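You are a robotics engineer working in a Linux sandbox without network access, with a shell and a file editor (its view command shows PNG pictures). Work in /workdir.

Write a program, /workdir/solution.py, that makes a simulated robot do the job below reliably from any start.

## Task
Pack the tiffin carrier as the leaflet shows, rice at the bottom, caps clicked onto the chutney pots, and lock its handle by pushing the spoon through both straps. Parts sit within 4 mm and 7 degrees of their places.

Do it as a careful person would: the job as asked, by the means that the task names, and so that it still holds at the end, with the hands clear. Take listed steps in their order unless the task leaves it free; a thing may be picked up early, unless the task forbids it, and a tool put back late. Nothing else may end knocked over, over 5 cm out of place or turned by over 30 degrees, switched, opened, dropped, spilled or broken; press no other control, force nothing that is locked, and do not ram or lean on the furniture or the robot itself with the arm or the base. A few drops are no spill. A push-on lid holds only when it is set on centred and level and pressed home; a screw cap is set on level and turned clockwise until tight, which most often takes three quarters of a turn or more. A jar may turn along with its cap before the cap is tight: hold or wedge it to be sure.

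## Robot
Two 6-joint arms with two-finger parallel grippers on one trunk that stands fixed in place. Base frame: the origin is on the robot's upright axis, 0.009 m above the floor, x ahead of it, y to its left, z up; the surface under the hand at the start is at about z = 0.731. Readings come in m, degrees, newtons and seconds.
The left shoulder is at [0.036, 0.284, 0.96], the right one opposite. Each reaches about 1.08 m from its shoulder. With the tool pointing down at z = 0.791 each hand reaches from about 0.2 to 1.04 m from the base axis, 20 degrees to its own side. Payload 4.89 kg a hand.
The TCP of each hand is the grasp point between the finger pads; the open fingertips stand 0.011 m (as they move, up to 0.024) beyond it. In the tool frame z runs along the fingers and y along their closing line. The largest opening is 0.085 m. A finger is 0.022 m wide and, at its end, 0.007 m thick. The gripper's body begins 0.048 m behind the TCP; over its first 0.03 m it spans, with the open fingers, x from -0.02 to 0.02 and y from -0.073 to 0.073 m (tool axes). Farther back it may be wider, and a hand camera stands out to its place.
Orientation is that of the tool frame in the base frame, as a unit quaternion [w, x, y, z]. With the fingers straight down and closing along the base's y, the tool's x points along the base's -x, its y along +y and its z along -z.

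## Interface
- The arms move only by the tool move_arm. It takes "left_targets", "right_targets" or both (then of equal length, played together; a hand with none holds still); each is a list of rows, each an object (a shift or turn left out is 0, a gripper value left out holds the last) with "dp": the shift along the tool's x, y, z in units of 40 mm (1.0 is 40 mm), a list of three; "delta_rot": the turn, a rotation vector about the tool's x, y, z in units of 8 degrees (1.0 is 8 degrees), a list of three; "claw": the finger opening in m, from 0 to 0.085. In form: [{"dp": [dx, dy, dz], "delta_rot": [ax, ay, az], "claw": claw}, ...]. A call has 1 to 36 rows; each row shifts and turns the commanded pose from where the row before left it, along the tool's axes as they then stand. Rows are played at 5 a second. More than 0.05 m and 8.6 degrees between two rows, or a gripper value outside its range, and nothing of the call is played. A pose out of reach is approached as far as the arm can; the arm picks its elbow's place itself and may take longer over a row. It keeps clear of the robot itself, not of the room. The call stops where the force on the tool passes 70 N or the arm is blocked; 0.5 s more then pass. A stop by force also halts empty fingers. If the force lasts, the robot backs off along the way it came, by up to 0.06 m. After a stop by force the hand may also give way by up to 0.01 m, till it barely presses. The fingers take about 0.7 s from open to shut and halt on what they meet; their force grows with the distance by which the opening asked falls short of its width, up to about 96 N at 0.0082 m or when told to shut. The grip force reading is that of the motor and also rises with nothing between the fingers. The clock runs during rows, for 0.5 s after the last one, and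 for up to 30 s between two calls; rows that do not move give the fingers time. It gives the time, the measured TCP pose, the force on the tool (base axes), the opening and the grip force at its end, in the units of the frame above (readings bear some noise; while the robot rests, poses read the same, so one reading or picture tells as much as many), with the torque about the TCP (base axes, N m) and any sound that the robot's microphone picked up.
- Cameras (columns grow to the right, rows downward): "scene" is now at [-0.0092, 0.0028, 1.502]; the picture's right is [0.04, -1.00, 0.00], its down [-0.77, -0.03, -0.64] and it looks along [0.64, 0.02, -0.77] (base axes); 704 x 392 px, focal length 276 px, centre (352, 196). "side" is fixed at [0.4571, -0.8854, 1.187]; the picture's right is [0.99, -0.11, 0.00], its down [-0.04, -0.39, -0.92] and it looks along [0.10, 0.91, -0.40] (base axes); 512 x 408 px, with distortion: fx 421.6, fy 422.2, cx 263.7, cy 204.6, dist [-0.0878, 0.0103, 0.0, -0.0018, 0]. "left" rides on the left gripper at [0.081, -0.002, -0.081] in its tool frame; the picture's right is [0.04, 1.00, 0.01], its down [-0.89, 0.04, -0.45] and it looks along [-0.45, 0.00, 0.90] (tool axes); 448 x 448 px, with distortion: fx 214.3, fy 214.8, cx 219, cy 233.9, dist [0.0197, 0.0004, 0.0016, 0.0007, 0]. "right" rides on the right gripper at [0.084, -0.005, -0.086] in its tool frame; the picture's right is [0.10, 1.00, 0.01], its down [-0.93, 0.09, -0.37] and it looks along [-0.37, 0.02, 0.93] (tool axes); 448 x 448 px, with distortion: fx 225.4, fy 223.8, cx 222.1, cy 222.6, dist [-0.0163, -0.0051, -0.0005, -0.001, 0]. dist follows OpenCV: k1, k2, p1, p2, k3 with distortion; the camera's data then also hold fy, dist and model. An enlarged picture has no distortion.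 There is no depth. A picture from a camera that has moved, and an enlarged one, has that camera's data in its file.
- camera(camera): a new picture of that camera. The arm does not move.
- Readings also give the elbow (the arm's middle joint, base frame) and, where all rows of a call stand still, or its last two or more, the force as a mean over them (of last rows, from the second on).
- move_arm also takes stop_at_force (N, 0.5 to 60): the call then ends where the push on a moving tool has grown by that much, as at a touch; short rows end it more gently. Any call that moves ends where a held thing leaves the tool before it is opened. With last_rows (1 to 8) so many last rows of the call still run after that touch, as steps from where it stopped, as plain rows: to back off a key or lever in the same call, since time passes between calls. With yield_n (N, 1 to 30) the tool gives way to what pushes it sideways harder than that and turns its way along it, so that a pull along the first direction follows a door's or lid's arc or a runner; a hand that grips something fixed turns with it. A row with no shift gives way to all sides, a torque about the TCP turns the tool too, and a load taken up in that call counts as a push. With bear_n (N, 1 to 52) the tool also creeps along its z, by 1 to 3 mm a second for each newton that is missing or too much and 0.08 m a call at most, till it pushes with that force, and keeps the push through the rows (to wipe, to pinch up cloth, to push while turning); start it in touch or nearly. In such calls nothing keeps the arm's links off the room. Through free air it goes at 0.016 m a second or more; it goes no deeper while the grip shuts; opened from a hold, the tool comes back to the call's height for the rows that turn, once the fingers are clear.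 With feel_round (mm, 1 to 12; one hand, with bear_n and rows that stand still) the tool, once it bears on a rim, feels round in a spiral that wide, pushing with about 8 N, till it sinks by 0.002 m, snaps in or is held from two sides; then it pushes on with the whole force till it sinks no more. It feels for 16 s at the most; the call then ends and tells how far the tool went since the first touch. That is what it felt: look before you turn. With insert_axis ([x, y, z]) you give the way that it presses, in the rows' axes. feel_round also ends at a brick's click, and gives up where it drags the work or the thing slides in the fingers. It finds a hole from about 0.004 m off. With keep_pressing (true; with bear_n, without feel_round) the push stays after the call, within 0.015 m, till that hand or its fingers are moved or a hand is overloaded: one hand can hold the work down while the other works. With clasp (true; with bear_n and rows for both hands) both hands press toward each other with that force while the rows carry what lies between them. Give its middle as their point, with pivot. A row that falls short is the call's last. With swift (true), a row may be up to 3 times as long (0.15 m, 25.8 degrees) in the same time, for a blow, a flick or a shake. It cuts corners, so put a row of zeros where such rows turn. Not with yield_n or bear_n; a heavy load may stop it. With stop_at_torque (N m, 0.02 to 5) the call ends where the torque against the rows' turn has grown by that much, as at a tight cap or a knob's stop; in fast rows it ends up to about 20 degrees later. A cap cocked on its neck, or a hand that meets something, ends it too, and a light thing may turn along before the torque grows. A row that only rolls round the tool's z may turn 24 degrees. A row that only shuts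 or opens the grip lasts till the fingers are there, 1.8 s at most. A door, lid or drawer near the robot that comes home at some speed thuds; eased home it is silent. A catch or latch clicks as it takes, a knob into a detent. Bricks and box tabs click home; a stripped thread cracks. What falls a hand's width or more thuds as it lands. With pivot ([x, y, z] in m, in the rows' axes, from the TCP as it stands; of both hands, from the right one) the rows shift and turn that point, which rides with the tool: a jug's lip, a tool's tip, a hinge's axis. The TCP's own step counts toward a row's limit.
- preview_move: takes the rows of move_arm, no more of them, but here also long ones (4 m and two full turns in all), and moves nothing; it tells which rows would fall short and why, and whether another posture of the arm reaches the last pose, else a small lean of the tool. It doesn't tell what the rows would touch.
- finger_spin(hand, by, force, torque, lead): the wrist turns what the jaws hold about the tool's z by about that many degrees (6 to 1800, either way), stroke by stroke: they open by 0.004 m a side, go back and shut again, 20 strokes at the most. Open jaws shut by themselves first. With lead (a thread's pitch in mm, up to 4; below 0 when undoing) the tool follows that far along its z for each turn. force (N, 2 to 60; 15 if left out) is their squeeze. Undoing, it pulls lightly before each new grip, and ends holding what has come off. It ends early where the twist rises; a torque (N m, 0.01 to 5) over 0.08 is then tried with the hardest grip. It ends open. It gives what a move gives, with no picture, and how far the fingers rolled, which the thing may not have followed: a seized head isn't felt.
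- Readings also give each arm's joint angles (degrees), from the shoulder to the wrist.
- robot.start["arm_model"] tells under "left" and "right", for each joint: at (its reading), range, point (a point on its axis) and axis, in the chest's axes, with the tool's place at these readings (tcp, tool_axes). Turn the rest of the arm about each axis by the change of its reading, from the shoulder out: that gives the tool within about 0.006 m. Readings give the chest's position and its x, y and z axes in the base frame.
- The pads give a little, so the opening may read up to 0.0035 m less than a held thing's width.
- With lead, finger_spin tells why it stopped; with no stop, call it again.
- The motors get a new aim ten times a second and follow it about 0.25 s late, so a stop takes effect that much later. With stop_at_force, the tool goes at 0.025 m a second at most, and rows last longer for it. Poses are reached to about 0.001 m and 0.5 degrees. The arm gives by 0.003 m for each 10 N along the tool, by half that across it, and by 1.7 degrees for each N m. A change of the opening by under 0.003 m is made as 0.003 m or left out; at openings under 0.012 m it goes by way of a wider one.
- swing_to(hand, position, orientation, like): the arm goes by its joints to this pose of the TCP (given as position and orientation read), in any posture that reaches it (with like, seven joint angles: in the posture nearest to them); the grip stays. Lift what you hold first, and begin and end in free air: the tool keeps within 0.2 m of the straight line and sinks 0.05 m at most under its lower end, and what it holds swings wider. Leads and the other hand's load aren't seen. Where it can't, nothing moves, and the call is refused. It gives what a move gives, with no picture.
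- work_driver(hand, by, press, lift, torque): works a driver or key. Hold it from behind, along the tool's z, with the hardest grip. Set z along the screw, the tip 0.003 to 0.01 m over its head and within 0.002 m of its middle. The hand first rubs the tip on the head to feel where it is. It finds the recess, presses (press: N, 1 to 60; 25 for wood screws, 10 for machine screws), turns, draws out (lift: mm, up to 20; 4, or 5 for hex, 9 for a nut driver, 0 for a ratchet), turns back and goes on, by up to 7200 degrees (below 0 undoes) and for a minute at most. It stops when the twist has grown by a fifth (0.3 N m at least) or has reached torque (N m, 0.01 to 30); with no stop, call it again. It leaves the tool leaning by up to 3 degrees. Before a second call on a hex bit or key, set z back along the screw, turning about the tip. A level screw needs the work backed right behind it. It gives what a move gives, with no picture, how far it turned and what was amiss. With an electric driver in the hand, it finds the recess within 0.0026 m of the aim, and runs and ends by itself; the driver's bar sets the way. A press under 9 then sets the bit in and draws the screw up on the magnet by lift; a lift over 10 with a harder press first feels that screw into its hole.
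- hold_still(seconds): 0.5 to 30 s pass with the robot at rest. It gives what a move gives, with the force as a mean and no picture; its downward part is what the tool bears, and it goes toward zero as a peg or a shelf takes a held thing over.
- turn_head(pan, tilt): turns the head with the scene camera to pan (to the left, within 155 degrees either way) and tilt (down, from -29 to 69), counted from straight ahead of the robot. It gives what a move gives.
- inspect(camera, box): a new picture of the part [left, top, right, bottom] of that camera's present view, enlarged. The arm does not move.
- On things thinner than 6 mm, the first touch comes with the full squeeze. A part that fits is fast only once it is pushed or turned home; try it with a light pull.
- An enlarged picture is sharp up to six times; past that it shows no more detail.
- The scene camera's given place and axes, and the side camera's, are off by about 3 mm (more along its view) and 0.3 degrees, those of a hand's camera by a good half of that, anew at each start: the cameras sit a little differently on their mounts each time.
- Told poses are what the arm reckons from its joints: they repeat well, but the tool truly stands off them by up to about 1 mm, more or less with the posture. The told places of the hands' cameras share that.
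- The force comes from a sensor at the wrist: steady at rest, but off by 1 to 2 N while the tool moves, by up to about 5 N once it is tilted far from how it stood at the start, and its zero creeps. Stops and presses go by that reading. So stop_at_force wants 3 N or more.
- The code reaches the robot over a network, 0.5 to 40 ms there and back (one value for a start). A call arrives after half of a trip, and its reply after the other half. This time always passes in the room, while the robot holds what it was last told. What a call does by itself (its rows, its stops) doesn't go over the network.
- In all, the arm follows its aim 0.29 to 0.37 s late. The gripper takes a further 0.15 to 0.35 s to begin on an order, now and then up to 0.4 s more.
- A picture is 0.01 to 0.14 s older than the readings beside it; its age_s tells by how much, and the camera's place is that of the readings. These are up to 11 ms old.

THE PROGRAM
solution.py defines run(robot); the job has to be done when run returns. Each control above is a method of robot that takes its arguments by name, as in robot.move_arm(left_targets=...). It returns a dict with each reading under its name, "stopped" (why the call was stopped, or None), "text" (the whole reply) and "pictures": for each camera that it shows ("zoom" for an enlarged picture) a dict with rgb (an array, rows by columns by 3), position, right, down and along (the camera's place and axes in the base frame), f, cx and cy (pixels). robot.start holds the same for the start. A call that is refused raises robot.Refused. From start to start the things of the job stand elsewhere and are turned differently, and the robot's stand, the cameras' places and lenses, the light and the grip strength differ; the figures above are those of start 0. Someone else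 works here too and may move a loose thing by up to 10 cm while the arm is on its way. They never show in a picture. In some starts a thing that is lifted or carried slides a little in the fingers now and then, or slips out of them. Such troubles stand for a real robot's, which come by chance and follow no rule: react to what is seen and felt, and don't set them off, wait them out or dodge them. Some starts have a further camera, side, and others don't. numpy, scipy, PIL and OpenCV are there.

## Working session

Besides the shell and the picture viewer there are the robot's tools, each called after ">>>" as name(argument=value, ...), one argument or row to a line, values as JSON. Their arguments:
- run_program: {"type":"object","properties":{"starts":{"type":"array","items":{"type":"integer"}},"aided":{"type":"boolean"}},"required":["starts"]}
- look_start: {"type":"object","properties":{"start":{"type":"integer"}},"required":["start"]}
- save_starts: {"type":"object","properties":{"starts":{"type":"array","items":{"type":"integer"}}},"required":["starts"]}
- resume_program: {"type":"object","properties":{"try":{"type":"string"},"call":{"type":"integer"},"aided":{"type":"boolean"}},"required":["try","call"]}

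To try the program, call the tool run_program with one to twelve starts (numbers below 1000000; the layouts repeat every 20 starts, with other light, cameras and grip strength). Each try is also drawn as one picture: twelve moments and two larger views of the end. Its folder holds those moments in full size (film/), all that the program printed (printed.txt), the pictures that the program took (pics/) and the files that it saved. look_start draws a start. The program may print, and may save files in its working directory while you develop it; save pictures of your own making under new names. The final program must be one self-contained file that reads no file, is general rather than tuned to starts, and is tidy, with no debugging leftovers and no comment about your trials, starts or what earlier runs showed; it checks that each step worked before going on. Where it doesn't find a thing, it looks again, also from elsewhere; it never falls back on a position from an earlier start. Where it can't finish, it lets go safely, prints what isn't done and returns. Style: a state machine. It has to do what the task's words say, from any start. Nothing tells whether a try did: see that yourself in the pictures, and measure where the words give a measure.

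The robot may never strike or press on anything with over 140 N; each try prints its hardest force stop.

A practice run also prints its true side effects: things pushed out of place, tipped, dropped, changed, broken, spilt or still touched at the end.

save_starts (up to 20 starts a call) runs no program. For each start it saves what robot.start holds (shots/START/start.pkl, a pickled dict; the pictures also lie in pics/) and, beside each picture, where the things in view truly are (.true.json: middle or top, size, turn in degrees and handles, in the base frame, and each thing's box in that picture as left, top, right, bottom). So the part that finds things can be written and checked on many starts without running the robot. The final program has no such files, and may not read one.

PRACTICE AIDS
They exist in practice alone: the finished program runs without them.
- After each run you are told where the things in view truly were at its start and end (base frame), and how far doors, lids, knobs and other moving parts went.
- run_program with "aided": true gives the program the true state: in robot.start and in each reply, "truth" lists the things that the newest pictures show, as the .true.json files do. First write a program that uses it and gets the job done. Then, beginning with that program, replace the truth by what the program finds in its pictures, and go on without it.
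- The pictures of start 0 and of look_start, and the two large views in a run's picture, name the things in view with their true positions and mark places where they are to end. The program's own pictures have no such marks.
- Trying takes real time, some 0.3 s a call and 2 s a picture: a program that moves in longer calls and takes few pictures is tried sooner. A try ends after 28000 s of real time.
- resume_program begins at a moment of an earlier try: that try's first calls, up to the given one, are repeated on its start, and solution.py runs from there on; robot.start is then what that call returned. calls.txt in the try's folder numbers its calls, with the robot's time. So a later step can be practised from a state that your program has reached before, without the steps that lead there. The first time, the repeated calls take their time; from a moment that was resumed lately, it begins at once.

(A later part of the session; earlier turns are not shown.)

```bash
cd /workdir && cat src/e_sight.py src/f_bench.py
```

```text
# --------------------------------------------------------------------------------------- finding and measuring

@dataclass
class Fit:
    """A part's pose and size, and the share of its visible outline that lies on edges in the pictures."""
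    pose: Pose
    scale: float
    quality: float
    correction: Pose


# How far from the outline edges are sought, in each round of a fit.
CLOSE_REACHES, REACHES, WIDE_REACHES = (1.2, 1, 0.6), (3, 2, 1, 0.6), (4, 3, 2, 1, 1, 0.6)


def best_of(fits):
    return max(fits, key=attrgetter("quality"), default=None)


def nearest_edges(view, outline, tint, reach):
    """For each outline point: the direction across the edge, the way to the best edge, and that edge's strength."""
    across = unit(np.cross(outline.tangents, view.pose.p - outline.points))
    step = view.pixel_size(outline.points.mean(axis=0))
    count = max(2, int(reach / step) + 1)
    offsets = np.arange(-count - 2, count + 3)
    line = outline.points[:, None] + across[:, None] * (offsets * step)[:, None]
    profile = sum(view.sample(view.tones, line + outline.tangents[:, None] * step * k) for k in (-1.5, 0, 1.5)) / 3
    fall = (profile[:, :-2] - profile[:, 2:]) / 2
    sense = outline.sense[:, None]
    strength = np.where(sense, sense * (fall @ tint), np.sqrt((fall ** 2).mean(axis=2)))
    before, here, after = strength[:, :-2], strength[:, 1:-1], strength[:, 2:]
    merit = np.where((here >= before) & (here > after), here, 0) * np.exp(-0.5 * (offsets[2:-2] / count) ** 2)
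    best = np.arange(len(merit)), merit.argmax(axis=1)
    fraction = 0.5 * (after - before)[best] / np.maximum((2 * here - before - after)[best], 1e-6)
    return across, (offsets[2:-2][best[1]] + np.clip(fraction, -0.5, 0.5)) * step, here[best] * (merit[best] > 0)


def fit(kind, views, guess, scale, slack, reaches=REACHES, pivot=None):
    """Lays a part's outline onto the edges in the views.

    The slack says how far each unknown may be off: shift and turn in the pivot's axes, then, where given, the
    scale, and shift and turn of the camera on its mount.
    """
    pivot, views = pivot or guess, [copy(view) for view in views]
    slack = np.r_[slack, np.zeros(13 - len(slack))]
    found, gone = Fit(guess, scale, 0.0, Pose()), np.zeros(13)
    for reach in reaches:
        middle = (found.pose @ guess.inverse() @ pivot).p
        slopes, errors, strengths = [], [], []
        for view in views:
            whole = kind.seen(found.pose, found.scale, view.pose.p)
            outline = whole[view.shows(whole.points)]
            if len(outline.points) < 8:
                continue
            across, error, strength = nearest_edges(view, outline, kind.tint, reach)
            levers, rays = outline.points - middle, outline.points - view.pose.p
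            slopes.append(np.c_[across @ pivot.axes, np.radians(np.cross(levers, across)) @ pivot.axes,
                                np.sum((outline.points - found.pose.p) * across, axis=1),
                                -across @ view.pose.axes, -np.radians(np.cross(rays, across)) @ view.pose.axes])
            errors.append(error)
            strengths.append(strength)
        if not slopes:
            return Fit(guess, scale, 0.0, Pose())
        slopes, errors = np.vstack(slopes) * slack, np.concatenate(errors)
        trust = np.clip(np.concatenate(strengths) / 4 - 0.25, 0, 1)
        change = np.zeros(13)
        for spread in np.geomspace(reach, max(reach / 4, 0.2), 8):
            weighted = slopes.T * 2 * trust / (1 + ((errors - slopes @ change) / spread) ** 2) ** 2
            change = np.linalg.solve(weighted @ slopes + np.eye(13), weighted @ errors - gone)
        gone += change
        borne = np.exp(-2 * (errors - slopes @ change) ** 2) * (trust > 0.1)
        quality = borne.sum() / max(len(borne), 0.4 * len(whole.points))
        change *= slack
        about = Pose(middle, pivot.axes)
        pose = about @ turn(*change[3:6]).moved(change[:3]) @ about.inverse() @ found.pose
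        nudge = turn(*change[10:]).moved(change[7:10])
        for view in views:
            view.pose = view.pose @ nudge
        found = Fit(pose, found.scale * (1 + change[6]), quality, found.correction @ nudge)
    return found


def refit(kind, views, guesses, scale, slack):
    """The best fit from several guesses. A fit has to be the better the further it lies from the first guess."""
    def merit(found):
        change = guesses[0].inverse() @ found.pose
        return found.quality - 0.02 * (np.linalg.norm(change.p) + abs(change.yaw))
    close = fit(kind, views, guesses[0], scale, slack, CLOSE_REACHES)
    return max([close] + [fit(kind, views, guess, scale, slack) for guess in guesses], key=merit)


def spot(kind, view, around, extent, scale, yaws=(0,), cell=1.5, most=1):
    """Slides a part's outline over the level plane round a pose; gives the best (score, pose) pairs."""
    margin = int(1.3 * kind.radius * scale / cell) + 3
    xs, ys = (cell * np.arange(-int(half / cell) - margin, int(half / cell) + margin + 1) for half in extent)
    middle = around.p + UP * kind.level * scale
    plane = (middle + lattice(xs, ys, 0)).reshape(len(xs), len(ys), 3)
    blur = 0.4 * cell / view.pixel_size(middle)
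    plan = view.sample(cv2.GaussianBlur(view.tones @ np.float32(kind.tint), (0, 0), blur), plane)
    rise = np.tensordot((1, 1j), np.gradient(cv2.GaussianBlur(plan, (0, 0), 0.7)), 1)
    rise *= view.shows(plane) / np.hypot(np.abs(rise), 4)
    scores = []
    for yaw in yaws:
        outline = kind.seen(around @ turn(z=yaw), scale, view.pose.p)
        outline = outline[outline.sense == outline.sense.max()]
        power = 1 if outline.sense[0] else 2    # squaring a direction drops its sign
        rays = outline.points - view.pose.p
        inward = unit(np.cross(outline.tangents, rays)[:, :2])
        cells = (view.pose.p + rays * (middle - view.pose.p)[2] / rays[:, 2:] - middle)[:, :2] / cell
        cells = np.rint(cells - outline.sense[0] * inward / 2).astype(int) + margin
        stencil = np.zeros((2 * margin + 1,) * 2, complex)
        np.add.at(stencil, tuple(np.clip(cells, 0, 2 * margin).T), (inward @ (1, 1j)) ** power / len(rays))
        scores.append(sum(cv2.matchTemplate(np.float32(half(rise ** power)), np.float32(half(stencil)), cv2.TM_CCORR)
                          for half in (np.real, np.imag)))
    best, turned = np.max(scores, axis=0), np.argmax(scores, axis=0)
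    peaks = np.argwhere(best == cv2.dilate(best, np.ones((int(20 / cell) | 1,) * 2)))
    peaks = peaks[np.argsort(-best[tuple(peaks.T)])[:most]]
    return [(float(best[i, j]), around.moved((xs[i + margin], ys[j + margin], 0)) @ turn(z=yaws[turned[i, j]]))
            for i, j in peaks]


def support(kind, views, scale, pose):
    """How well a part's outline at a pose is borne out by the views, from 0 to 1."""
    borne = [np.zeros(1)]
    for view in views:
        outline = kind.seen(pose, scale, view.pose.p)
        _, error, strength = nearest_edges(view, outline, kind.tint, 1.2)
        borne.append((np.clip(strength / 6, 0, 1) * np.exp(-error ** 2))[view.shows(outline.points)])
    return np.concatenate(borne).mean()


def likeliest(kind, view, scale, poses, most):
    """Those of many poses, all much alike, in which a part's outline lies best on the picture's edges."""
    outline = kind.seen(Pose(), scale, poses[0].inverse() @ view.pose.p)
    points = np.array([pose @ outline.points for pose in poses])
    along = unit(view.pixels(poses[0] @ (outline.points + outline.tangents)) - view.pixels(points[0]))
    rises = np.gradient(cv2.GaussianBlur(view.tones @ np.float32(kind.tint), (0, 0), 1))
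    across = np.abs(view.sample(rises[0], points) * along[:, 0] - view.sample(rises[1], points) * along[:, 1])
    return [poses[index] for index in np.argsort(-np.mean(across / (across + 4), axis=1))[:most]]


def triangulate(kind, views, guess, scale, extent, height_known=False):
    """Spots a part near a guess in each view and puts it where the lines of sight meet."""
    guess, lift = guess.levelled(), UP * kind.level * scale
    yaws = range(-6, 7) if len(kind.yaws) > 1 else (0,)
    weights = np.diag([1e-3, 1e-3, 1e3 if height_known else 1e-3])
    total = weights @ (guess.p + lift)
    for view in views:
        _, pose = spot(kind.plain, view, guess, (extent, extent), scale, yaws, 1.0)[0]
        ray = unit(pose.p + lift - view.pose.p)
        weights += np.eye(3) - np.outer(ray, ray)
        total += view.pose.p - ray * (ray @ view.pose.p)
    return Pose(np.linalg.solve(weights, total) - lift, pose.axes)


def fit_mount(views, tin, scale, scale_slack=0.0):
    """Fits how the camera sits on the hand to views from all round a tin."""
    slack = 8, 8, 8, 0, 0, 0, scale_slack, 2, 2, 2, 0.2, 0.2, 0.2
    return fit(ANY_TIN, views, tin, scale, slack, (6, 4, 3, 2, 1, 0.6, 0.6))


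def measure_size(views, tin, scale):
    """A tin's pose and size, from the views of a camera whose place on the hand isn't known well yet."""
    return best_of(fit_mount(views, triangulate(ANY_TIN, views, tin, size, 30), size, 0.03)
                   for size in scale * span(0.95, 1.05, 0.026))


def measure_tipped(form, views, guess, scale):
    """The pose of a laddu near a guess, supposing that it lies on its side."""
    _, pose = spot(form, views[0], guess.levelled(), (30, 30), scale, form.yaws)[0]
    pose = triangulate(form, views, pose, scale, 20)
    slack = 5, 5, 5, 0, 10, 10
    return fit(LADDU, views, pose @ form.lie.scaled(scale), scale, slack, WIDE_REACHES, pose @ LADDU_MIDDLE)


def measure(kind, views, guess, scale, extent=25, twist=90, seated=False):
    """The pose of a part near a guess.

    It counts as level, and if it should be seated as at the height guessed, unless the views clearly say otherwise.
    """
    fits, spin = [], 3 * bool(kind.period)
    for height_known in (True, False) if seated else (False,):
        pose = triangulate(kind, views, guess, scale, extent, height_known)
        if kind in TINS:
            turned = (pose @ turn(z=yaw) for yaw in span(-twist, twist, 1.5))
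            pose = max(turned, key=partial(support, kind, views, scale))
        guesses, rise = ([guess, pose], 0.2) if height_known else ([pose], 5)
        fits.append(refit(kind, views, guesses, scale, (5, 5, rise, 0, 0, spin)))
    lowest = guess.p[2] - 3 if seated else -np.inf
    if fits[-1].pose.p[2] < lowest:
        fits, pose = fits[:1], fits[0].pose
    best = fits[-1] if fits[-1].quality > fits[0].quality + 0.1 else fits[0]
    if kind is FRAME:
        return best
    if kind.proper is LADDU:
        tipped = best_of(measure_tipped(form, views, guess, scale) for form in LADDU_SIDES)
        return tipped if tipped.quality > best.quality + 0.15 else best
    middle = shift(z=kind.level * scale)
    if seated and kind.proper in TIERS:     # one side may ride on the rim below
        riding = fit(kind, views, best.pose, scale, (2, 2, 3, 3, 3), (1.5, 1, 0.6, 0.6), best.pose @ middle)
        best = riding if riding.pose.tilt > 1 and riding.quality > best.quality + 0.025 else best
    starts = [pose @ middle @ turn(*lean) for lean in (circle(20, 0, 4) if kind.small else [(0, 0)])]
    slack = 5, 5, 5, 15 * (kind.proper is not SPOON), 15, spin     # the spoon is too narrow to show a roll
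    tilted = best_of(fit(kind, views, start @ middle.inverse(), scale, slack, WIDE_REACHES, start) for start in starts)
    margin = 0.06 + 0.07 * kind.small + 0.07 * seated
    return tilted if tilted.quality > best_of(fits).quality + margin and tilted.pose.p[2] > lowest else best


def slid_poses(kind, view, tool, held, scale, hands):
    """Poses into which a part may have slid or turned between the pads."""
    guess, pads = tool @ held, tool @ PADS
    if kind in TINS:
        slid = [tool @ held.raised(z) @ turn(z=yaw) for z, yaw in product((0, 5), (0, 3, -3, 6, -6, 9, -9))]
        sagged = [pads @ turn(x=angle) @ pads.inverse() @ guess for angle in span(-18, 18, 4) if hands == 1]
        return slid[1:] + sagged
    if kind is HANDLE:      # its slots and ends are easily taken for one another, so it takes a fine search
        turned = [pads @ turn(y=angle) @ pads.inverse() @ guess for angle in span(-15, 15, 1.2)]
        slides = lattice(span(-6, 6, 1.2), 0, span(-16, 6, 2)) @ guess.axes.T
        return likeliest(HELD_HANDLE, view, scale, [guess] + [pose.moved(by) for pose in turned for by in slides], 8)
    slides = [shift(x=5), shift(x=-5), shift(z=5), shift(z=-5)]
    slides += [turn(y=angle) for angle in (6, -6, 14, -14) if kind not in (IDLI, LADDU)]
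    return [pads @ slide @ pads.inverse() @ guess for slide in slides]


def measure_held(kind, view, tool, held, scale, hands):
    """The pose of a part in the fingers. A fit has to be the better the further it lies from the last one."""
    guess, sought, doubt = tool @ held, kind.on_any_ground, 0.12
    axes, slack = guess.axes, (1, 1, 0.1 if kind.proper is SPOON else 1, 1.5, 1.5, 2 * bool(kind.period))
    if kind is HANDLE:
        sought, doubt = HELD_HANDLE, 0.02
    elif kind in TINS:      # a tin slides along its wall, and sags only if one hand holds it
        sought, doubt = kind.light_or_dark, 0.03
        axes, slack = tool.axes, (1, 0.1 * hands ** 2, 2, 1.5 if hands == 1 else 0.2, 1.5, 2)
    elif kind.small:        # one view tells little about its distance
        axes, slack = view.pose.axes, (1.5, 1.5, 0.25, 1.5 * (kind in (POT, CAP, TIPPED_LADDU)))
    fits, merits, starts = [], [], [guess] + slid_poses(kind, view, tool, held, scale, hands)
    for start, reaches in [(guess, CLOSE_REACHES)] + [(start, WIDE_REACHES) for start in starts]:
        found = fit(sought, [view], start, scale, slack, reaches, Pose(tool @ PADS.p, axes))
        fits.append(found)
        merits.append(found.quality - doubt * (np.linalg.norm(found.pose.p - start.p) / 4 + (start is not guess)))
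    return fits[np.argmax(merits)]


def sight_spoon(view, handle, spoon, scale):
    """The spoon's height and pitch. The view is laid onto the handle first, so that its errors cancel."""
    found = best_of(fit(SEATED_HANDLE, [view], pose, scale, (3, 3, 0, 0, 0, 1))
                    for _, pose in spot(SEATED_HANDLE, view, handle, (22, 22), scale, cell=1.0, most=4))
    if found.quality < 0.45:
        return Fit(spoon, scale, 0.0, Pose())
    view.pose = handle @ found.pose.inverse() @ view.pose
    bowl, kind = shift(x=BOWL_AT * scale), SPOON.on_any_ground
    guesses = [spoon @ bowl @ turn(y=pitch).raised(z) @ bowl.inverse()
               for z, pitch in product(span(-6, 6, 1.6), span(-8, 8, 0.7))]
    guesses.sort(key=partial(support, kind, [view], scale), reverse=True)
    return refit(kind, [view], [spoon] + guesses[:6], scale, (0, 0, 3, 0, 2))


@dataclass
class Look:
    """A part's face in a picture: its colour, how much brighter it is than its surroundings, and how broken up."""
    warmth: float
    green: float
    contrast: float
    roughness: float


def look_of(kind, view, pose, scale):
    rings = np.array([circle(kind.radius * share, kind.level, 48) for share in (0.2, 0.4, 0.5, 0.6, 1.25)])
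    tones = view.sample(view.tones, pose @ (scale * rings))
    light = tones[:4].mean(axis=2)
    red, green, blue = np.moveaxis(tones[:4], 2, 0) / light
    return Look(np.median(red - blue), np.percentile(green - np.maximum(red, blue), 75),
                light.mean() / np.median(tones[4]), 10 * np.abs(np.diff(light[2:], 2)).mean() / light.mean())


# How many parts there are of each kind, the least score of their outline, and their look. The larger come first.
SIGNS = {
    LEAFLET: (1, 0.60, lambda look: True),
    FRAME: (1, 0.70, lambda look: look.roughness < 0.3),
    LID: (1, 0.72, lambda look: look.roughness < 0.17),
    RICE_TIN: (1, 0.45, lambda look: look.warmth > 0.22 and look.roughness > 0.3),
    GREEN_TIN: (1, 0.45, lambda look: look.green > 0.075),
    QUARTERED_TIN: (1, 0.45, lambda look: look.warmth <= 0.22 and look.green <= 0.075 and look.roughness >= 0.17),
    SPOON: (1, 0.75, lambda look: True),
    HANDLE: (1, 0.65, lambda look: True),
    TOPPLED_HANDLE: (1, 0.58, lambda look: True),
    CAP: (2, 0.35, lambda look: look.warmth < -0.15),
    POT: (2, 0.50, lambda look: look.warmth > 0.15 and look.green < -0.07),
    LADDU: (2, 0.60, lambda look: look.warmth > 0.3),
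    IDLI: (4, 0.33, lambda look: abs(look.warmth) <= 0.15 and look.contrast > 1.3 and look.roughness < 0.25),
}


def mistaken(kind, views, found):
    """Whether an open tin was taken for the lid, whose outline it has."""
    return kind is LID and all(look_of(LID, view, found.pose, found.scale).roughness > 0.5 for view in views)


def as_it_lies(kind, views, pose, bench):
    """The kind of a part, or its fallen form: that shows by its tilt or height, or by whether its hollow is up."""
    board, scale = bench.board.p[2], bench.scale
    if kind.proper is LADDU:
        return TIPPED_LADDU if pose.tilt > 40 else LADDU
    if kind.proper is CAP:
        return UPTURNED_CAP if support(CAP_HOLLOW, views, scale, pose) > 0.25 else CAP
    if kind in (HANDLE, UPTURNED_HANDLE):
        return UPTURNED_HANDLE if 35 < pose.p[2] - board < 70 else HANDLE
    if kind.proper is SPOON:
        off_its_rests = (pose @ (BOWL_AT, 0, 0))[2] < board + 6
        if (off_its_rests or bench.rests) and support(SPOON_HOLLOW, views, scale, pose) < 0.12:
            return UPTURNED_SPOON
        return FLAT_SPOON if off_its_rests else SPOON
    return kind


def recognise(kind, view, around, extent, scale, on_steel=False):
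    """A fit for all that looks like a part of a kind, on the level plane round a point."""
    count, least, suits = SIGNS[kind]
    forms = [kind.plain] + LADDU_SIDES * (kind is LADDU)
    if on_steel:
        forms, least = [kind.on_any_ground], 0.65 * least
    for form in forms:
        cell = 4 if kind is LEAFLET else 2.5 if len(form.yaws) > 1 else 1.5
        for score, pose in spot(form, view, Pose(around), extent, scale, form.yaws, cell, 4 * count):
            if score > least and suits(look_of(kind, view, pose, scale)):
                found = fit(form, [view], pose, scale, (4, 4, 0, 0, 0, 3 * bool(form.period), 0.03))
                found.quality = (score + found.quality) / 2
                if found.quality > least:
                    yield found


# ------------------------------------------------------------------------------------------- what is on the bench

@dataclass(eq=False)
class Part:
    kind: Kind
    pose: Pose
    loose: bool = True
    tries: int = 0
    slips: int = 0
    grasps: tuple = ()      # the tool poses in which it has been taken so far
    off_axis: np.ndarray = field(default_factory=lambda: np.zeros(3))   # of a stacked tin: how far from the frame's


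class Bench:
    """Where the parts are, as last seen. The board's frame is that of the carrier: x to the left, y to the robot."""

    def __init__(self, frame_pose, scale):
        self.board, self.scale = frame_pose, scale
        self.frame = Part(FRAME, frame_pose, loose=False)
        self.parts = [self.frame]
        self.rests = None       # where the spoon lay, once it has been taken

    def anchor(self, frame_pose, scale):
        """Takes a better measurement of the frame, and carries the other parts along."""
        for part in self.parts:
            part.pose = Pose(frame_pose.p + (part.pose.p - self.board.p) * scale / self.scale, part.pose.axes)
        self.board = self.frame.pose = frame_pose
        self.scale = scale

    def loose(self, kind=None):
        return [part for part in self.parts if part.loose and kind in (None, part.kind.proper)]

    def solid(self, part):
        return part.pose @ (part.kind.solid * (1 if part.kind is LEAFLET else self.scale))

    def obstacles(self, point, radius, but):
        """Points on each thing that stands near a place."""
        solids = [self.solid(part) for part in self.parts if part is not but]
        solids.append(self.board @ (self.scale * BOARD_SOLID))
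        if self.rests:
            solids.append(self.rests @ (self.scale * RESTS_SOLID))
        return [points for solid in solids if len(points := solid[apart(solid, point) < radius])]

    @property
    def table(self):
        return self.board.p[2] - BOARD_HEIGHT * self.scale

    @property
    def safe_height(self):
        """Nothing but the leaflet reaches this high."""
        return max(self.solid(part)[:, 2].max() for part in self.parts if part.kind is not LEAFLET) + 16

    def top(self, point, radius):
        """The height of whatever stands within a radius of a place."""
        return max((points[:, 2].max() for points in self.obstacles(point, radius, None)), default=self.table)

    def aside(self, point):
        """How far a point lies to the left of the carrier."""
        return (self.board.inverse() @ point)[..., 0]

    def in_carrier(self, point):
        return apart(point, self.frame.pose.p) < TIN_RADIUS * self.scale

    def contents(self, tin):
        return [part for part in self.parts if tin.kind in TINS and part.kind.small
                and apart(part.pose.p, tin.pose.p) < TIN_RADIUS and 0 < part.pose.p[2] - tin.pose.p[2] < TIN_PITCH]

    def vacant(self, point, part):
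        """Whether a part can be at a point: not under the table, and not in the place of what looks like it."""
        likes = [other for other in self.parts if other is not part
                 and (other.kind.proper is part.kind.proper or (part.kind, other.kind) == (IDLI, LID))]
        return point[2] > self.table - 6 and all(apart(other.pose.p, point) > part.kind.radius for other in likes)

    def covered(self, view, point, parts):
        """Whether a view shows a point within the outline of one of the parts."""
        pixel = tuple(map(float, view.pixels(point)))
        outlines = (part.kind.plain.seen(part.pose, self.scale, view.pose.p) for part in parts)
        hulls = [self.solid(part) if part.kind is LEAFLET else outline.points[outline.sense > 0]
                 for part, outline in zip(parts, outlines)]
        return any(cv2.pointPolygonTest(cv2.convexHull(np.float32(view.pixels(hull))), pixel, False) > 0
                   for hull in hulls)

    def notice(self, sights):
        """Takes in what is new in some (view, middle, extent), and forgets the places that parts have left."""
        larger = []
        for kind, (count, _, _) in SIGNS.items():
            fixed = [part for part in self.parts if not part.loose]
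            count -= sum(part.kind is kind for part in fixed)
            if count == 0 or kind is LEAFLET or kind.lie:
                continue
            finds = [find for view, around, extent in sights
                     for find in recognise(kind, view, around, extent, self.scale)
                     if np.all(np.abs(self.board.inverse() @ find.pose.p) < (570, 340, 100))
                     and not self.covered(view, find.pose.p + UP * kind.level, fixed + larger)]
            seen = []
            for find in sorted(finds, key=lambda find: -find.quality):
                known = [part for part in self.loose(kind) if apart(part.pose.p, find.pose.p) < 24]
                if not known and len(seen) < count:
                    known = [Part(kind, find.pose)]
                    self.parts += known
                seen += [part for part in known if part not in seen]
            gone = [part for part in self.loose(kind) if part not in seen and (len(seen) == count or any(
                np.all(np.abs(part.pose.p - around)[:2] < extent) for _, around, extent in sights))]
            for part in gone[:max(len(self.loose(kind)) - count, 0)]:
                self.parts.remove(part)
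            larger += self.loose(kind)

    def notice_stray(self, kind, sight):
        """Takes in a missing part even where it lies within the outline of another."""
        for find in recognise(kind, *sight, self.scale, on_steel=kind in (HANDLE, SPOON)):
            part = Part(kind, find.pose)
            if not self.loose(kind.proper) and self.vacant(part.pose.p, part):
                self.parts.append(part)

    def free_spots(self, part):
        """Some places on the board with room round them, the best first. The spoon goes back on its rests."""
        spots = self.board @ (self.scale * lattice(span(-300, 300, 15), span(-20, 150, 15), 0))
        others = np.vstack([self.solid(other)[::3] for other in self.parts if other is not part])
        room = np.array([apart(others, spot).min() for spot in spots]) - part.kind.radius * self.scale
        merits = np.minimum(room, 50) + 0.1 * apart(spots, self.board.p) - 0.12 * np.abs(self.aside(spots))
        chosen = []
        for index in np.argsort(-merits):
            if room[index] >= min(room.max(), 5) and all(apart(spots[index], spot) > 70 for spot in chosen):
                chosen.append(spots[index])
        rests = [self.rests] if part.kind.proper is SPOON and self.rests else []
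        return rests + [Pose(spot, self.board.axes) for spot in chosen[:4]]
```

```bash
cd /workdir && cat src/g_arm.py
```

```text
# -------------------------------------------------------------------------------------------------------- arms

class Arm:
    """One arm with its gripper and camera. While the other arm helps it to carry, both move as one."""

    ROW_SHIFT, ROW_TURN, ROWS_A_SECOND, ROWS_A_CALL = 40.0, 8.0, 5, 36
    GIVE = 1.7                              # degrees for each newton metre on the tool
    ROOM_LEFT, ROOM_RIGHT = 535.0, 720.0    # how far the bench runs on beside the carrier
    BERTH = 170.0                           # how far camera and wrist stay from the other, parked hand
    ABREAST = 80.0                          # how far the left wrist stays left of the right one when both carry

    def __init__(self, robot, name):
        self.robot, self.name = robot, name
        self.side = 1 if name == "left" else -1
        self.reading = robot.start
        self.goal = self.pose
        self.row_axes = self.pose.axes
        self.camera = Camera(robot, name, self.pose)

        model = robot.start["arm_model"][name]
        joints, axes = 1000 * np.array(model["point"]), np.array(model["axis"])
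        self.shoulder = joints[0] + 1000 * np.array(robot.start["chest position"])
        self.span = sum(np.linalg.norm(np.cross(joints[b] - joints[a], axes[1])) for a, b in ((1, 3), (3, 4)))
        self.wrist_aside = (joints[5] - joints[0]) @ axes[1]
        self.wrist_link = abs((joints[6] - joints[5]) @ axes[5])
        self.wrist = -UP * abs((1000 * np.array(model["tcp"]) - joints[5]) @ axes[6])
        self.parking = down().moved(self.shoulder + (440, self.wrist_aside, 220))
        self.neighbour = self.parking.p * (1, -1, 1)
        self.board = turn(z=90)
        self.other = None
        self.helpers = {}       # the arm that helps, with its tool's pose in this tool's frame
        self.margin = 0.0       # how much it keeps in hand of its reach and of its room
        self.clicked = False

    # ---- readings

    @property
    def pose(self):
        w, x, y, z = self.reading[self.name + "_orientation"]
        axes = Rotation.from_quat([x, y, z, w]).as_matrix()
        return Pose(1000 * np.array(self.reading[self.name + "_position"]), axes)

    @property
    def opening(self):
        return min(1000 * self.reading[self.name + "_gripper_width"], WIDE_OPEN)

    @property
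    def squeeze(self):
        return self.reading[self.name + "_grip_force"]

    @property
    def force(self):
        return np.linalg.norm(self.reading[self.name + "_force"])

    @property
    def touched(self):
        return "force" in str(self.reading["stopped"])

    @property
    def mishap(self):
        if "left the tool" in str(self.reading["stopped"]):
            return Trouble("it slipped")
        return Trouble(f"the {self.name} arm did not get where it was sent")

    # ---- reach

    @property
    def team(self):
        return {self: Pose(), **self.helpers}

    def hands(self, tool):
        """Each arm that goes along to a tool pose, with the pose of its own tool."""
        return {arm: tool @ offset for arm, offset in self.team.items()}

    def helped_by(self, helpers):
        """A stand-in for this arm to plan with, which leaves a margin for the load to shift."""
        arm = copy(self)
        arm.helpers, arm.margin = helpers, 12.0
        return arm

    def posture(self, tool):
        """The arm's heading at a tool pose, the tool's turn against that, and where the forearm ends."""
        wrist = tool @ self.wrist - self.shoulder
        heading = np.arctan2(wrist[1], wrist[0]) - np.arcsin(np.clip(self.wrist_aside / np.hypot(*wrist[:2]), -1, 1))
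        across = np.array([-np.sin(heading), np.cos(heading), 0])
        joint = wrist - self.wrist_link * unit(np.cross(tool.axes[:, 2], across)) - self.wrist_aside * across
        return np.degrees(heading), wrap((tool @ turn(y=180)).yaw - np.degrees(heading)), joint

    def yaw(self, tool):
        """The tool's turn about the upright, counted the way round that the wrist turns."""
        return sum(self.posture(tool)[:2])

    def leeway(self, tool):
        """How far a pose lies within the joints' ranges and keeps the arm off the walls and its own stand."""
        _, twist, joint = self.posture(tool)
        aside = (self.board.inverse() @ (self.shoulder + joint))[0]
        return min(2 * (155 - abs(twist)), np.hypot(*joint[:2]) - 130, self.span - 12 - np.linalg.norm(joint),
                   self.ROOM_LEFT - aside, self.ROOM_RIGHT + aside, max(joint[0] - 175, joint[2] + 80))

    def reaches(self, tool):
        """Whether a pose is in range and keeps the arms off each other."""
        hands = self.hands(tool).items()
        if self.helpers:
            room = (sum(arm.side * (pose @ arm.wrist)[1] for arm, pose in hands) - self.ABREAST) / 2
        else:
            gaps = tool @ [self.camera.mount.p, self.wrist] - self.neighbour
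            room = np.hypot(apart(gaps, 0), np.minimum(gaps[:, 2], 0)).min() - self.BERTH
        return room > self.margin and all(arm.leeway(pose) > self.margin for arm, pose in hands)

    def strain(self, tool):
        """A cost that grows as the hand leans, above all sideways, where the wrist's axes fall into line."""
        across = turn(z=self.posture(tool)[0]).axes[:, 1]
        sideways = abs(tool.axes[:, 2] @ across)
        wound_up = tool.axes[:, 0] @ unit(np.cross(tool.axes[:, 2], across))
        if tool.axes[2, 2] > 0.2 or sideways > 0.82 or wound_up > 0.75 or self.leeway(tool) < 20:
            return np.inf
        return (1 + tool.axes[2, 2]) ** 2 + sideways ** 4 + 0.1 * wound_up

    def undersides(self, tool):
        """The lowest points of the wrist and of the forearm's end."""
        return np.array([tool @ self.wrist, self.shoulder + self.posture(tool)[2]]) - 70 * UP

    def lowest(self, tool):
        return min(lowest_point(tool, 10), *self.undersides(tool)[:, 2])

    def turns_as_one(self, start, end):
        """Whether the wrists of both hands can turn the same way round from one pose to another."""
        return np.ptp([arm.yaw(end @ offset) - arm.yaw(start @ offset) for arm, offset in self.team.items()]) < 180

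    def drawn_in(self, pose):
        """The pose, moved level towards the parking place until it is within reach."""
        inward = unit(sum(arm.parking.p - pose.p for arm in self.team) * (1, 1, 0))
        return next(filter(self.reaches, (pose.moved(way * inward) for way in range(0, 200, 10))), pose)

    # ---- moves

    def steps(self, start, end, speed):
        """Poses along a straight line, one a row, turning the way round that the wrist allows."""
        yaws = self.yaw(start), self.yaw(end)
        leans = [(down(yaw).inverse() @ pose).rotation for pose, yaw in zip((start, end), yaws)]
        swing = abs(yaws[1] - yaws[0]) + np.linalg.norm(leans[1] - leans[0])
        count = int(max(np.linalg.norm(end.p - start.p) * self.ROWS_A_SECOND / speed,
                        swing * len(self.team) / self.ROW_TURN)) + 1
        line = np.linspace(np.r_[start.p, leans[0], yaws[0]], np.r_[end.p, leans[1], yaws[1]], count + 1)
        return [(down(at[6]) @ turn(*at[3:6])).moved(at[:3]) for at in line[1:]]

    def row_to(self, pose, opening):
        """The row that takes the goal to a pose. The robot rounds each row, so the next makes up for that."""
        step = np.round((pose.p - self.goal.p) @ self.row_axes, 1)
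        twist = np.round((self.goal.inverse() @ pose).rotation, 2)
        self.goal = self.goal.moved(self.row_axes @ step) @ turn(*twist)
        self.row_axes = self.row_axes @ turn(*twist).axes
        row = {"dp": (step / self.ROW_SHIFT).tolist(), "delta_rot": (twist / self.ROW_TURN).tolist()}
        return row if opening is None else {**row, "claw": float(np.clip(opening, 0, WIDE_OPEN)) / 1000}

    def play(self, *rows, **options):
        """Plays a list of rows, or one for each hand, and tells whether they ran to their end."""
        targets = {arm.name + "_targets": own for arm, own in zip(self.team, cycle(rows))}
        reading = self.robot.move_arm(**targets, **options)
        for arm in self.team:
            arm.reading = reading
        self.clicked |= "snap" in reading["text"].partition("heard:")[2]
        return not reading["stopped"] and "out of reach" not in reading["text"]

    def catch_up(self, turned=False):
        """Lets the next rows count from where the hands truly are."""
        for arm in self.team:
            if turned:
                arm.row_axes = (turn(*-self.GIVE * np.array(arm.reading[arm.name + "_torque"])) @ arm.pose).axes
            arm.goal = Pose(arm.pose.p, arm.row_axes if turned else arm.goal.axes)

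    def try_move(self, *poses, speed=200.0, opening=None, rest=1, **options):
        """Moves through the poses and tells whether the hand got there."""
        path = [self.goal]
        for pose in poses:
            path += self.steps(path[-1], pose, speed)
        path += path[-1:] * rest
        for first in range(1, len(path), self.ROWS_A_CALL):
            rows = [[arm.row_to(pose @ offset, opening) for pose in path[first:first + self.ROWS_A_CALL]]
                    for arm, offset in self.team.items()]
            if not self.play(*rows, **options):
                turning = np.abs([row["delta_rot"] for row in rows[0]]).sum() * self.ROW_TURN > 0.2
                self.catch_up(turning or len(rows) > 1 or not self.touched)
                return False
        return True

    def move(self, *poses, **options):
        """Moves through the poses into free air, and makes sure by the reading that the hand is there."""
        most = self.force + 7
        for way in (poses, poses[-1:], poses[-1:]):
            if self.force > most or not self.try_move(*way, **options):
                break
            if all(np.linalg.norm(arm.pose.p - arm.goal.p) < 4 for arm in self.team):
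                return
            self.catch_up()
        raise self.mishap

    def travel(self, pose, speed=200.0, **options):
        """Moves through free air on a way that stays within reach."""
        self.move(*map(self.drawn_in, self.steps(self.goal, pose, speed)[:-1]), pose, speed=speed, **options)

    def settle(self, pose):
        """Goes to a pose close by, unless something is in the way, making up for what the arm stands off its goal."""
        for arm in self.team:
            arm.goal = arm.pose
        if self.squeeze > 5:    # hands that hold the same thing must stay as they are to each other
            self.helpers = {helper: self.pose.inverse() @ helper.pose for helper in self.helpers}
        if not (self.try_move(pose, speed=24, rest=2, stop_at_force=4) or self.touched):
            raise self.mishap

    def feel(self, pose, force, speed=20.0, near=0.0):
        """Moves until the hand meets something that doesn't give; returns how far short of the pose it is."""
        short = np.inf
        while not self.try_move(pose, speed=speed, stop_at_force=force):
            before, short = short, np.linalg.norm(pose.p - self.pose.p)
            if not self.touched:
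                raise self.mishap
            if short < near or short > before - 0.7:
                return short
        return 0.0

    def standing_off(self, tool, helping):
        """A helping hand's pose, moved away from this hand's."""
        return helping.moved(70 * unit((helping @ self.wrist - tool @ self.wrist) * (1, 1, 0)))

    def join(self, helper, offset, tool, opening):
        """Brings both hands from their parking places to a pose, first the one on whose side of the bench it is."""
        self.travel(self.parking)
        stations = {self: tool, helper: helper.drawn_in(self.standing_off(tool, tool @ offset))}
        for arm in sorted(stations, key=lambda arm: apart(arm.parking.p, tool.p)):
            arm.travel(stations[arm], opening=opening)
        helper.move(tool @ offset, speed=80)
        self.helpers = {helper: offset}

    def part_ways(self):
        helpers, self.helpers = self.helpers, {}
        for helper in helpers:
            helper.move(helper.drawn_in(self.standing_off(self.goal, helper.goal)), speed=80)
            helper.travel(helper.parking)

    # ---- fingers and camera

    def claw(self, opening):
        self.play([{"claw": float(np.clip(opening, 0, WIDE_OPEN)) / 1000}, {}, {}])

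    def pinches(self):
        """Whether the fingers press on something. A light touch takes several readings to tell."""
        forces = [] if self.reading["stopped"] else [self.squeeze]
        while len(forces) < 3 and sum(forces) < 1.05:
            self.play([{}])
            forces.append(self.squeeze)
        return sum(forces) > 1.05 and any(arm.opening > 1.5 for arm in self.team)

    def spans(self, width):
        return all(abs(arm.opening - width) < min(4.5, 0.7 * width) for arm in self.team)

    def view(self, point, radius):
        return self.camera.view(point, radius, self.pose, self.opening)

    def viewpoint(self, point, direction, distance, yaw):
        """The pose whose camera sees a point, clear of the fingers, from a direction."""
        direction = unit(np.array(direction, float))
        lean = turn(*np.degrees(np.arccos(direction[2])) * unit(np.cross(UP, direction)))
        return (lean @ down(yaw, 8)).moved(point + distance * direction) @ Pose(-self.camera.mount.p)
```

```bash
cd /workdir && cat src/h_plan.py
```

```text
# ---------------------------------------------------------------------------------------------------- planning

@dataclass
class Hold:
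    """How the parts of a kind are gripped and set down."""
    points: list            # the places between the pads, the best first; the fingers close along their y
    width: float
    squeeze: float          # how much less than the width the fingers are told
    bite: float             # how far the fingertips pass the point
    below: float            # how far below the point a corner of a fingertip may reach
    pitches: tuple          # the leans of the hand that will do, the best first
    near: float = 3.0       # how far short of the seat it may come to rest and count as in
    drop: float = 0.0       # how far above the seat soft food is let go
    play: float = 10.0      # how far the fingers open to let go
    leans: tuple = (0,)     # the leans with which the part may be let go
    rises: tuple = (0, 3)   # how much higher it may be gripped where the fingertips lack room
    dip: float = 0.0        # how far the fingertips feel on for the ground under a flat part

    @property
    def soft(self):
        return self.drop > 0

    @property
    def beyond(self):
        """How far past the seat the hand feels for it."""
        return 0 if self.soft else 8

    def depth(self, pitch, scale):
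        """The bite that a lean leaves."""
        lean = np.radians(abs(pitch))
        return min(self.bite * scale, (self.below * scale - 11 * np.sin(lean)) / np.cos(lean))

    def grip(self, point, pitch, scale):
        return point @ down(0, pitch) @ shift(z=self.depth(pitch, scale) - finger_reach(self.width * scale))

    def grips(self, scale):
        """Each (cost, tool pose in the part's frame)."""
        for rise, (rank, point), pitch in product(self.rises, enumerate(self.points), self.pitches):
            shallow = rise + self.bite * scale - self.depth(pitch, scale)
            cost = 0.15 * shallow + 0.04 * (rank // 2) + 0.004 * abs(pitch - self.pitches[0])
            yield cost, self.grip(point.scaled(scale).raised(rise), pitch, scale)

    def best_grip(self, scale):
        return next(self.grips(scale))[1]

    def opposite_grips(self, grip, scale):
        """Where a second hand, leaning out of the way, can take a tin's rim; in the first hand's frame."""
        point = turn(z=180) @ grip @ down()
        point = point.raised(TIN_HEIGHT * scale - point.p[2])
        return [grip.inverse() @ self.grip(point @ turn(z=yaw), pitch, scale)
                for yaw, pitch in product((0, 180), (31, -31, 36, -36))]


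RIM_POINTS = [turn(z=yaw) @ shift(0, y, TIN_HEIGHT) for yaw in (0, 25, -25) for y in (61.3, -61.3)]
STEM_POINTS = [shift(x, 0, 4) @ turn(z=yaw) for x in (15, 0, -15, -30) for yaw in (0, 180)]
STEM_HOLD = Hold(STEM_POINTS, 8.5, 4, 0, 0, (0,), dip=8)
LADDU_HOLD = Hold([LADDU_MIDDLE], 31.5, 0.25, 9, 13, (0, 10, -10, 20, -20, 30, -30),
                  near=5, drop=1.5, play=2.85, leans=(0, 10, -10))
CAP_HOLD = Hold([shift(z=8.5)], 48.8, 2.5, 6, 6, (0, 8, -8, 16, -16), near=2.7, play=3.5)
HOLDS = {
    RICE_TIN: Hold(RIM_POINTS, 3.5, 10, 13.2, 13.2, (0,), near=8),
    QUARTERED_TIN: Hold(RIM_POINTS, 3.5, 10, 17, 17, (0,), near=2.8),
    GREEN_TIN: Hold(RIM_POINTS, 3.5, 10, 17, 17, (0,), near=2.8),
    IDLI: Hold([shift(z=11.5)], 45.9, 1.5, 10, 10, (0, 12, -12, 22, -22, 32, -32, 42, -42),
               near=5, drop=1.5, play=1.6, leans=(0, 12, -12)),
    POT: Hold([shift(z=21)], 43, 2.2, 8, 9.5, (0, 8, -8, 16, -16), near=4.5, play=3.5),
    CAP: CAP_HOLD,
    LADDU: LADDU_HOLD,
    LID: Hold([shift(z=16)], 47.3, 6, 4.8, 4.8, (0, 8, -8), near=2.4),
    HANDLE: Hold([shift(10, 0, 48)], 16.8, 9, 9, 20, (45, 55, 35), near=8),
    SPOON: Hold([shift(77.5, 0, 7.3)], 28.6, 29, 9, 14, (52, 46, 40), near=4, rises=(0, 4)),
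    TIPPED_LADDU: replace(LADDU_HOLD, points=[shift(z=11.8)], bite=7, below=20, pitches=(50, 62, 74, 30, -45, -60),
                          leans=(0, 10, -10, 20, -20), rises=(0,)),
    UPTURNED_CAP: CAP_HOLD,
    UPTURNED_HANDLE: Hold([shift(z=2)], 24.5, 6, 9, 9, (0,)),
    TOPPLED_HANDLE: Hold([shift(z=18) @ turn(z=yaw) for yaw in (0, 180)], 4.8, 9, 10, 10, (0,)),
    FLAT_SPOON: STEM_HOLD,
    UPTURNED_SPOON: STEM_HOLD,
}


@dataclass
class Step:
    """A line of the leaflet: a part, the earlier step whose part carries it, and its seat on that part."""
    name: str
    kind: Kind
    base: str
    seat: Pose


STEPS = [
    Step("rice tin", RICE_TIN, "frame", shift(z=FRAME_FLOOR)),
    Step("quartered tin", QUARTERED_TIN, "rice tin", shift(z=TIN_PITCH)),
    *(Step(f"idli {n}", IDLI, "quartered tin", turn(z=135 + 90 * n) @ shift(36.5, 0, TIN_FLOOR)) for n in (1, 2, 3, 4)),
    Step("green tin", GREEN_TIN, "quartered tin", shift(z=TIN_PITCH)),
    *(Step(f"pot {n}", POT, "green tin", shift(0, y, TIN_FLOOR)) for n, y in ((1, -31.5), (2, 31.5))),
    *(Step(f"cap {n}", CAP, f"pot {n}", shift(z=22.2)) for n in (1, 2)),
    *(Step(f"laddu {n}", LADDU, "green tin", shift(x, 0, TIN_FLOOR)) for n, x in ((1, 38.7), (2, -38.7))),
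    Step("lid", LID, "green tin", shift(z=TIN_HEIGHT - 3.4)),
    Step("handle", HANDLE, "frame", shift(z=HANDLE_SEAT)),
    Step("spoon", SPOON, "handle", shift(-17, 0, 4.3) @ turn(z=180)),
]


LIFT, OPEN_TO_TAKE, NUDGE_PLAY, SPOON_STROKE = 45 * UP, 10.0, 2.0, 166.0
SURROUNDS = {IDLI: DIVIDER_TOP, LADDU: LINER_TOP}   # what the fingertips have to stay above in the tins


@dataclass
class Visit:
    """A way for the hand to a goal: freely from the top down to the hover, by feel from there on."""
    cost: float
    goal: Pose
    way: np.ndarray         # from the goal to the hover
    rest: Pose = None       # where the part then is
    top: Pose = None
    helpers: dict = None    # the arm that goes along

    @property
    def hover(self):
        return self.goal.moved(self.way)


def cheapest(choices):
    return min((choice for choice in choices if choice and choice.cost < np.inf), key=attrgetter("cost"), default=None)


def aloft(arm, bench, tool, load=None):
    """The pose raised until hand and load are at the safe height, with room for the load to sag.

    Where the reach is short, that room is given up and the hand leans towards the shoulder.
    """
    load = np.zeros((1, 3)) if load is None else load
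    low = min(lowest_point(tool, 10), (tool @ load)[:, 2].min())
    axis = unit(np.cross(UP, arm.shoulder - tool.p))
    for lean, sag in [(0, 8), (0, 4)] + [(lean, lean) for lean in range(0, 16, 3)]:
        dip = np.linalg.norm(load, axis=1).max() * np.sin(np.radians(sag))
        pose = Pose(tool.p, turn(*lean * axis).axes @ tool.axes).raised(max(bench.safe_height + dip - low, 0))
        if arm.reaches(pose):
            break
    return pose


def risk(arm, obstacles, path, opening):
    """A cost that grows as a hand comes near things, and is infinite where it would touch one."""
    gaps = np.min([clearances(obstacles, tool, opening) for pose in path for tool in arm.hands(pose).values()], axis=0)
    return np.inf if gaps.min(initial=20) < 1 else np.exp(-gaps / 4).sum()


def cramped(arm, bench, tool):
    """Whether a hand leans so far that its camera comes near the table, or its wrist near anything."""
    return ((tool @ arm.camera.mount.p)[2] < bench.table + 30
            or any(point[2] < bench.top(point, 65) for point in arm.undersides(tool)))


def safest(arm, bench, part, visits, opening, load=None):
    """The visit that costs least once its risk and the wrist's turn are counted in, if any can be made."""
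    twist = arm.posture(arm.goal)[1]
    visits = [replace(visit, cost=visit.cost + 0.0004 * abs(arm.posture(visit.goal)[1] - twist), helpers=arm.helpers)
              for visit in visits if arm.reaches(visit.goal) and arm.reaches(visit.hover)]
    obstacles = visits and bench.obstacles(visits[0].goal.p, 350 if arm.helpers else 220, part)
    bounds = [visit.cost + risk(arm, obstacles, [visit.goal], opening) for visit in visits]
    best = None
    for index in np.argsort(bounds):
        if bounds[index] >= (best.cost - 0.01 if best else np.inf):
            break
        visit = visits[index]
        top = aloft(arm, bench, visit.hover, load)
        if arm.reaches(top) and not cramped(arm, bench, visit.goal):
            path = arm.steps(top, visit.hover, 150) + arm.steps(visit.hover, visit.goal, 90)
            best = cheapest([best, replace(visit, cost=visit.cost + risk(arm, obstacles, path, opening), top=top)])
    return best


def ways_in(bench, kind, seat, goal):
    """The ways from a goal to its hover that suit a kind of part."""
    if not bench.in_carrier(seat.p):
        return [LIFT]
    if kind is SPOON:
        return [seat.axes[:, 0] * SPOON_STROKE * bench.scale]
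    if not kind.small:
        return [bench.frame.pose @ (UP * (STRAP_TOP * bench.scale + 8)) - seat.p]
    height = (30 if kind is CAP else 50) * bench.scale
    return [UP * height] + [unit(UP - goal.axes[:, 2]) * height] * (kind is IDLI)


def plan_release(arm, bench, part, seat, grip, kind=None):
    """The safest way to set a part on a seat, given the tool's pose in the part's frame."""
    kind, hold, scale = kind or part.kind, HOLDS[kind or part.kind], bench.scale
    pivot, visits, inside = Pose(3 * UP, grip.axes), [], bench.in_carrier(seat.p)
    floor = scale * (SURROUNDS.get(kind, -np.inf) - TIN_FLOOR) if inside else bench.board.p[2] - seat.p[2]
    for lean in hold.leans:
        leant = pivot @ turn(y=lean) @ pivot.inverse()
        height = max(0.15 * abs(lean) + hold.drop, floor + 2.2 - lowest_point(leant @ grip, hold.width * scale))
        cost = 0.006 * abs(lean) + 0.02 * max(height, 0)
        for yaw in range(0, 360, kind.period if (inside or kind is SPOON) and kind.period else 15):
            rest = seat.raised(height) @ turn(z=yaw) @ leant
            visits += [Visit(cost, rest @ grip, way, rest) for way in ways_in(bench, kind, seat, rest @ grip)]
    return safest(arm, bench, part, visits, hold.width * scale + hold.play, grip.inverse() @ (scale * kind.solid))


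def plan_put_down(arm, bench, part, held):
    """The way to a free spot. If none is clear, the hand stays turned as it is and has to go by feel."""
    spots = bench.free_spots(part)
    for spot in spots:
        if visit := plan_release(arm, bench, part, spot, held.inverse()):
            return visit
    goal = arm.drawn_in(arm.goal.moved(spots[0].p - (arm.goal @ held).p))
    return Visit(0, goal, LIFT, goal @ held, arm.drawn_in(goal.raised(arm.goal.p[2] - goal.p[2])))


MEETING_TURNS = [turn(*lean) @ down(yaw) for angle in (25, 45, 70, 90) for lean in circle(angle, 0, 36)
                 for yaw in range(0, 360, 30)]


def plan_hand_over(arm, bench, part, grip):
    """Where in mid-air the other hand can best take a fallen part from this one, by the grip that its seat needs."""
    kind, scale, other = part.kind.proper, bench.scale, arm.other
    upright, proper_grip = grip.inverse() @ part.kind.lie.scaled(scale), HOLDS[kind].best_grip(scale)
    giver, opening = gripper_points(HOLDS[part.kind].width * scale + 5), HOLDS[kind].width * scale + OPEN_TO_TAKE
    offsets = [upright @ turn(z=yaw) @ proper_grip for yaw in range(0, 360, kind.period or 15)]
    risks = {offset: risk(other, [giver], [offset, offset @ shift(z=-30)], opening) for offset in offsets}
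    place, visits = (arm.parking.p + other.parking.p) / 2 + (110, 0, 0), []
    for offset, meeting in product(sorted(risks, key=risks.get)[:2], MEETING_TURNS):
        tool = meeting.moved(place)
        hands = (arm, tool), (other, tool @ offset)
        if all(hand.side * (pose @ hand.wrist - place)[1] > 60 for hand, pose in hands):
            lowest = min(place[2] - kind.radius * scale, *(hand.lowest(pose) - 30 for hand, pose in hands))
            cost = risks[offset] + 0.03 * sum(hand.strain(pose) for hand, pose in hands)
            visits.append(Visit(cost, tool.raised(bench.safe_height - lowest), LIFT, helpers={other: offset}))
    return cheapest(visits)


def way_to_meeting(arm, tool):
    """The poses on the way to a steep lean: the hand first turns, then leans, then comes forward."""
    back = tool @ shift(z=-90)
    return [down(arm.yaw(tool)).moved(back.p), back]


def alike(tool, other):
    return np.linalg.norm(tool.p - other.p) < 5 and abs(tool.axes[:, 1] @ other.axes[:, 1]) > 0.94


def plan_take(arm, bench, part, seat, helper=None):
    """The safest way to take a part so that it can then be set on a seat.

    Grasps that failed before cost more, and so do those with one finger lower than the other.
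    """
    kind, hold, scale = part.kind, HOLDS[part.kind], bench.scale
    if kind.lie and not plan_release(arm.other, bench, part, seat, HOLDS[kind.proper].best_grip(scale), kind.proper):
        return None
    best, floor, width = None, min(bench.table, bench.solid(part)[:, 2].min()), hold.width * scale
    for cost, grip in hold.grips(scale):
        goals = [part.pose @ turn(z=yaw) @ grip for yaw in range(0, 360, kind.period or 15)]
        visits = [Visit(cost + 0.2 * sum(alike(goal, tried) for tried in part.grasps) + abs(goal.axes[2, 1]) / 2,
                        goal, LIFT) for goal in goals if lowest_point(goal, width) > floor + 1]
        teams = [arm.helped_by({helper: offset}) for offset in hold.opposite_grips(grip, scale)] if helper else [arm]
        for team in teams if not best or cost < best.cost else ():
            take = safest(team, bench, part, visits, width + OPEN_TO_TAKE, grip.inverse() @ (scale * kind.solid))
            if not take or take is not cheapest([best, take]):
                continue
            release = (plan_hand_over(arm, bench, part, grip) if kind.lie
                       else plan_release(team, bench, part, seat, grip))
            if release and team.turns_as_one(take.goal, release.goal):
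                best = cheapest([best, replace(take, cost=take.cost + release.cost)])
    return best


def plan_nudge(arm, bench, idli, seat):
    """The safest way to bring the fingertips down beside an idli, just above the dividers and in line with its seat."""
    opening, visits = HOLDS[IDLI].width * bench.scale + 2 * NUDGE_PLAY, []
    floor = seat.p[2] + bench.scale * (DIVIDER_TOP - TIN_FLOOR) + 2.2
    for yaw, pitch in product(range(0, 360, 15), (0, 12, -12)):
        tool = Pose(idli.pose.p, seat.axes) @ down(yaw, pitch) @ shift(z=-finger_reach(opening))
        tool = tool.raised(floor - lowest_point(tool, opening))
        miss = np.cross(tool.axes[:, 1], seat.p - idli.pose.p)[2]
        visits += [Visit(0.08 * miss ** 2, tool, way) for way in ways_in(bench, IDLI, seat, tool)]
    return safest(arm, bench, idli, visits, opening)


def plan_press(arm, bench, cap):
    """The safest way to bring the shut fingertips, or their lower edge if the hand leans, onto a cap's middle."""
    top = cap.pose.levelled().raised(11 * bench.scale)
    tips = {pitch: shift(11 * np.sign(pitch), 0, -finger_reach(0)) for pitch in (0, 10, -10)}
    visits = [Visit(0.02 * abs(pitch), top @ down(yaw, pitch) @ tips[pitch], 20 * UP)
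              for yaw, pitch in product(range(0, 360, 15), tips)]
    return safest(arm, bench, cap, visits, 0)


SWINGS = sorted(range(-165, 181, 15), key=abs)


def vantages(arm, bench, point, directions, distance=300, yaw=None):
    """Poses from which an arm's camera sees a point, leaning the directions towards the arm as far as need be."""
    inward = unit((arm.parking.p - point) * (1, 1, 0))
    leaflets = [bench.solid(part) for part in bench.parts if part.kind is LEAFLET]
    yaw = arm.yaw(arm.goal) if yaw is None else yaw

    def free(pose):
        return (arm.reaches(pose) and lowest_point(pose, 10) > bench.safe_height
                and clearances(leaflets, pose, WIDE_OPEN).min(initial=20) >= 20)

    for lean in np.arange(0, 1.5, 0.15):
        poses, last = [], yaw
        for direction in np.array(directions):
            pose = next(filter(free, (arm.viewpoint(point, direction + lean * inward, distance + further, last + change)
                                      for further in (0, 40, 90) for change in SWINGS)), None)
            if not pose:
                break
            poses, last = poses + [pose], arm.yaw(pose)
        else:
            return poses
    raise Trouble(f"the {arm.name} camera can't get a view of that place")
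```

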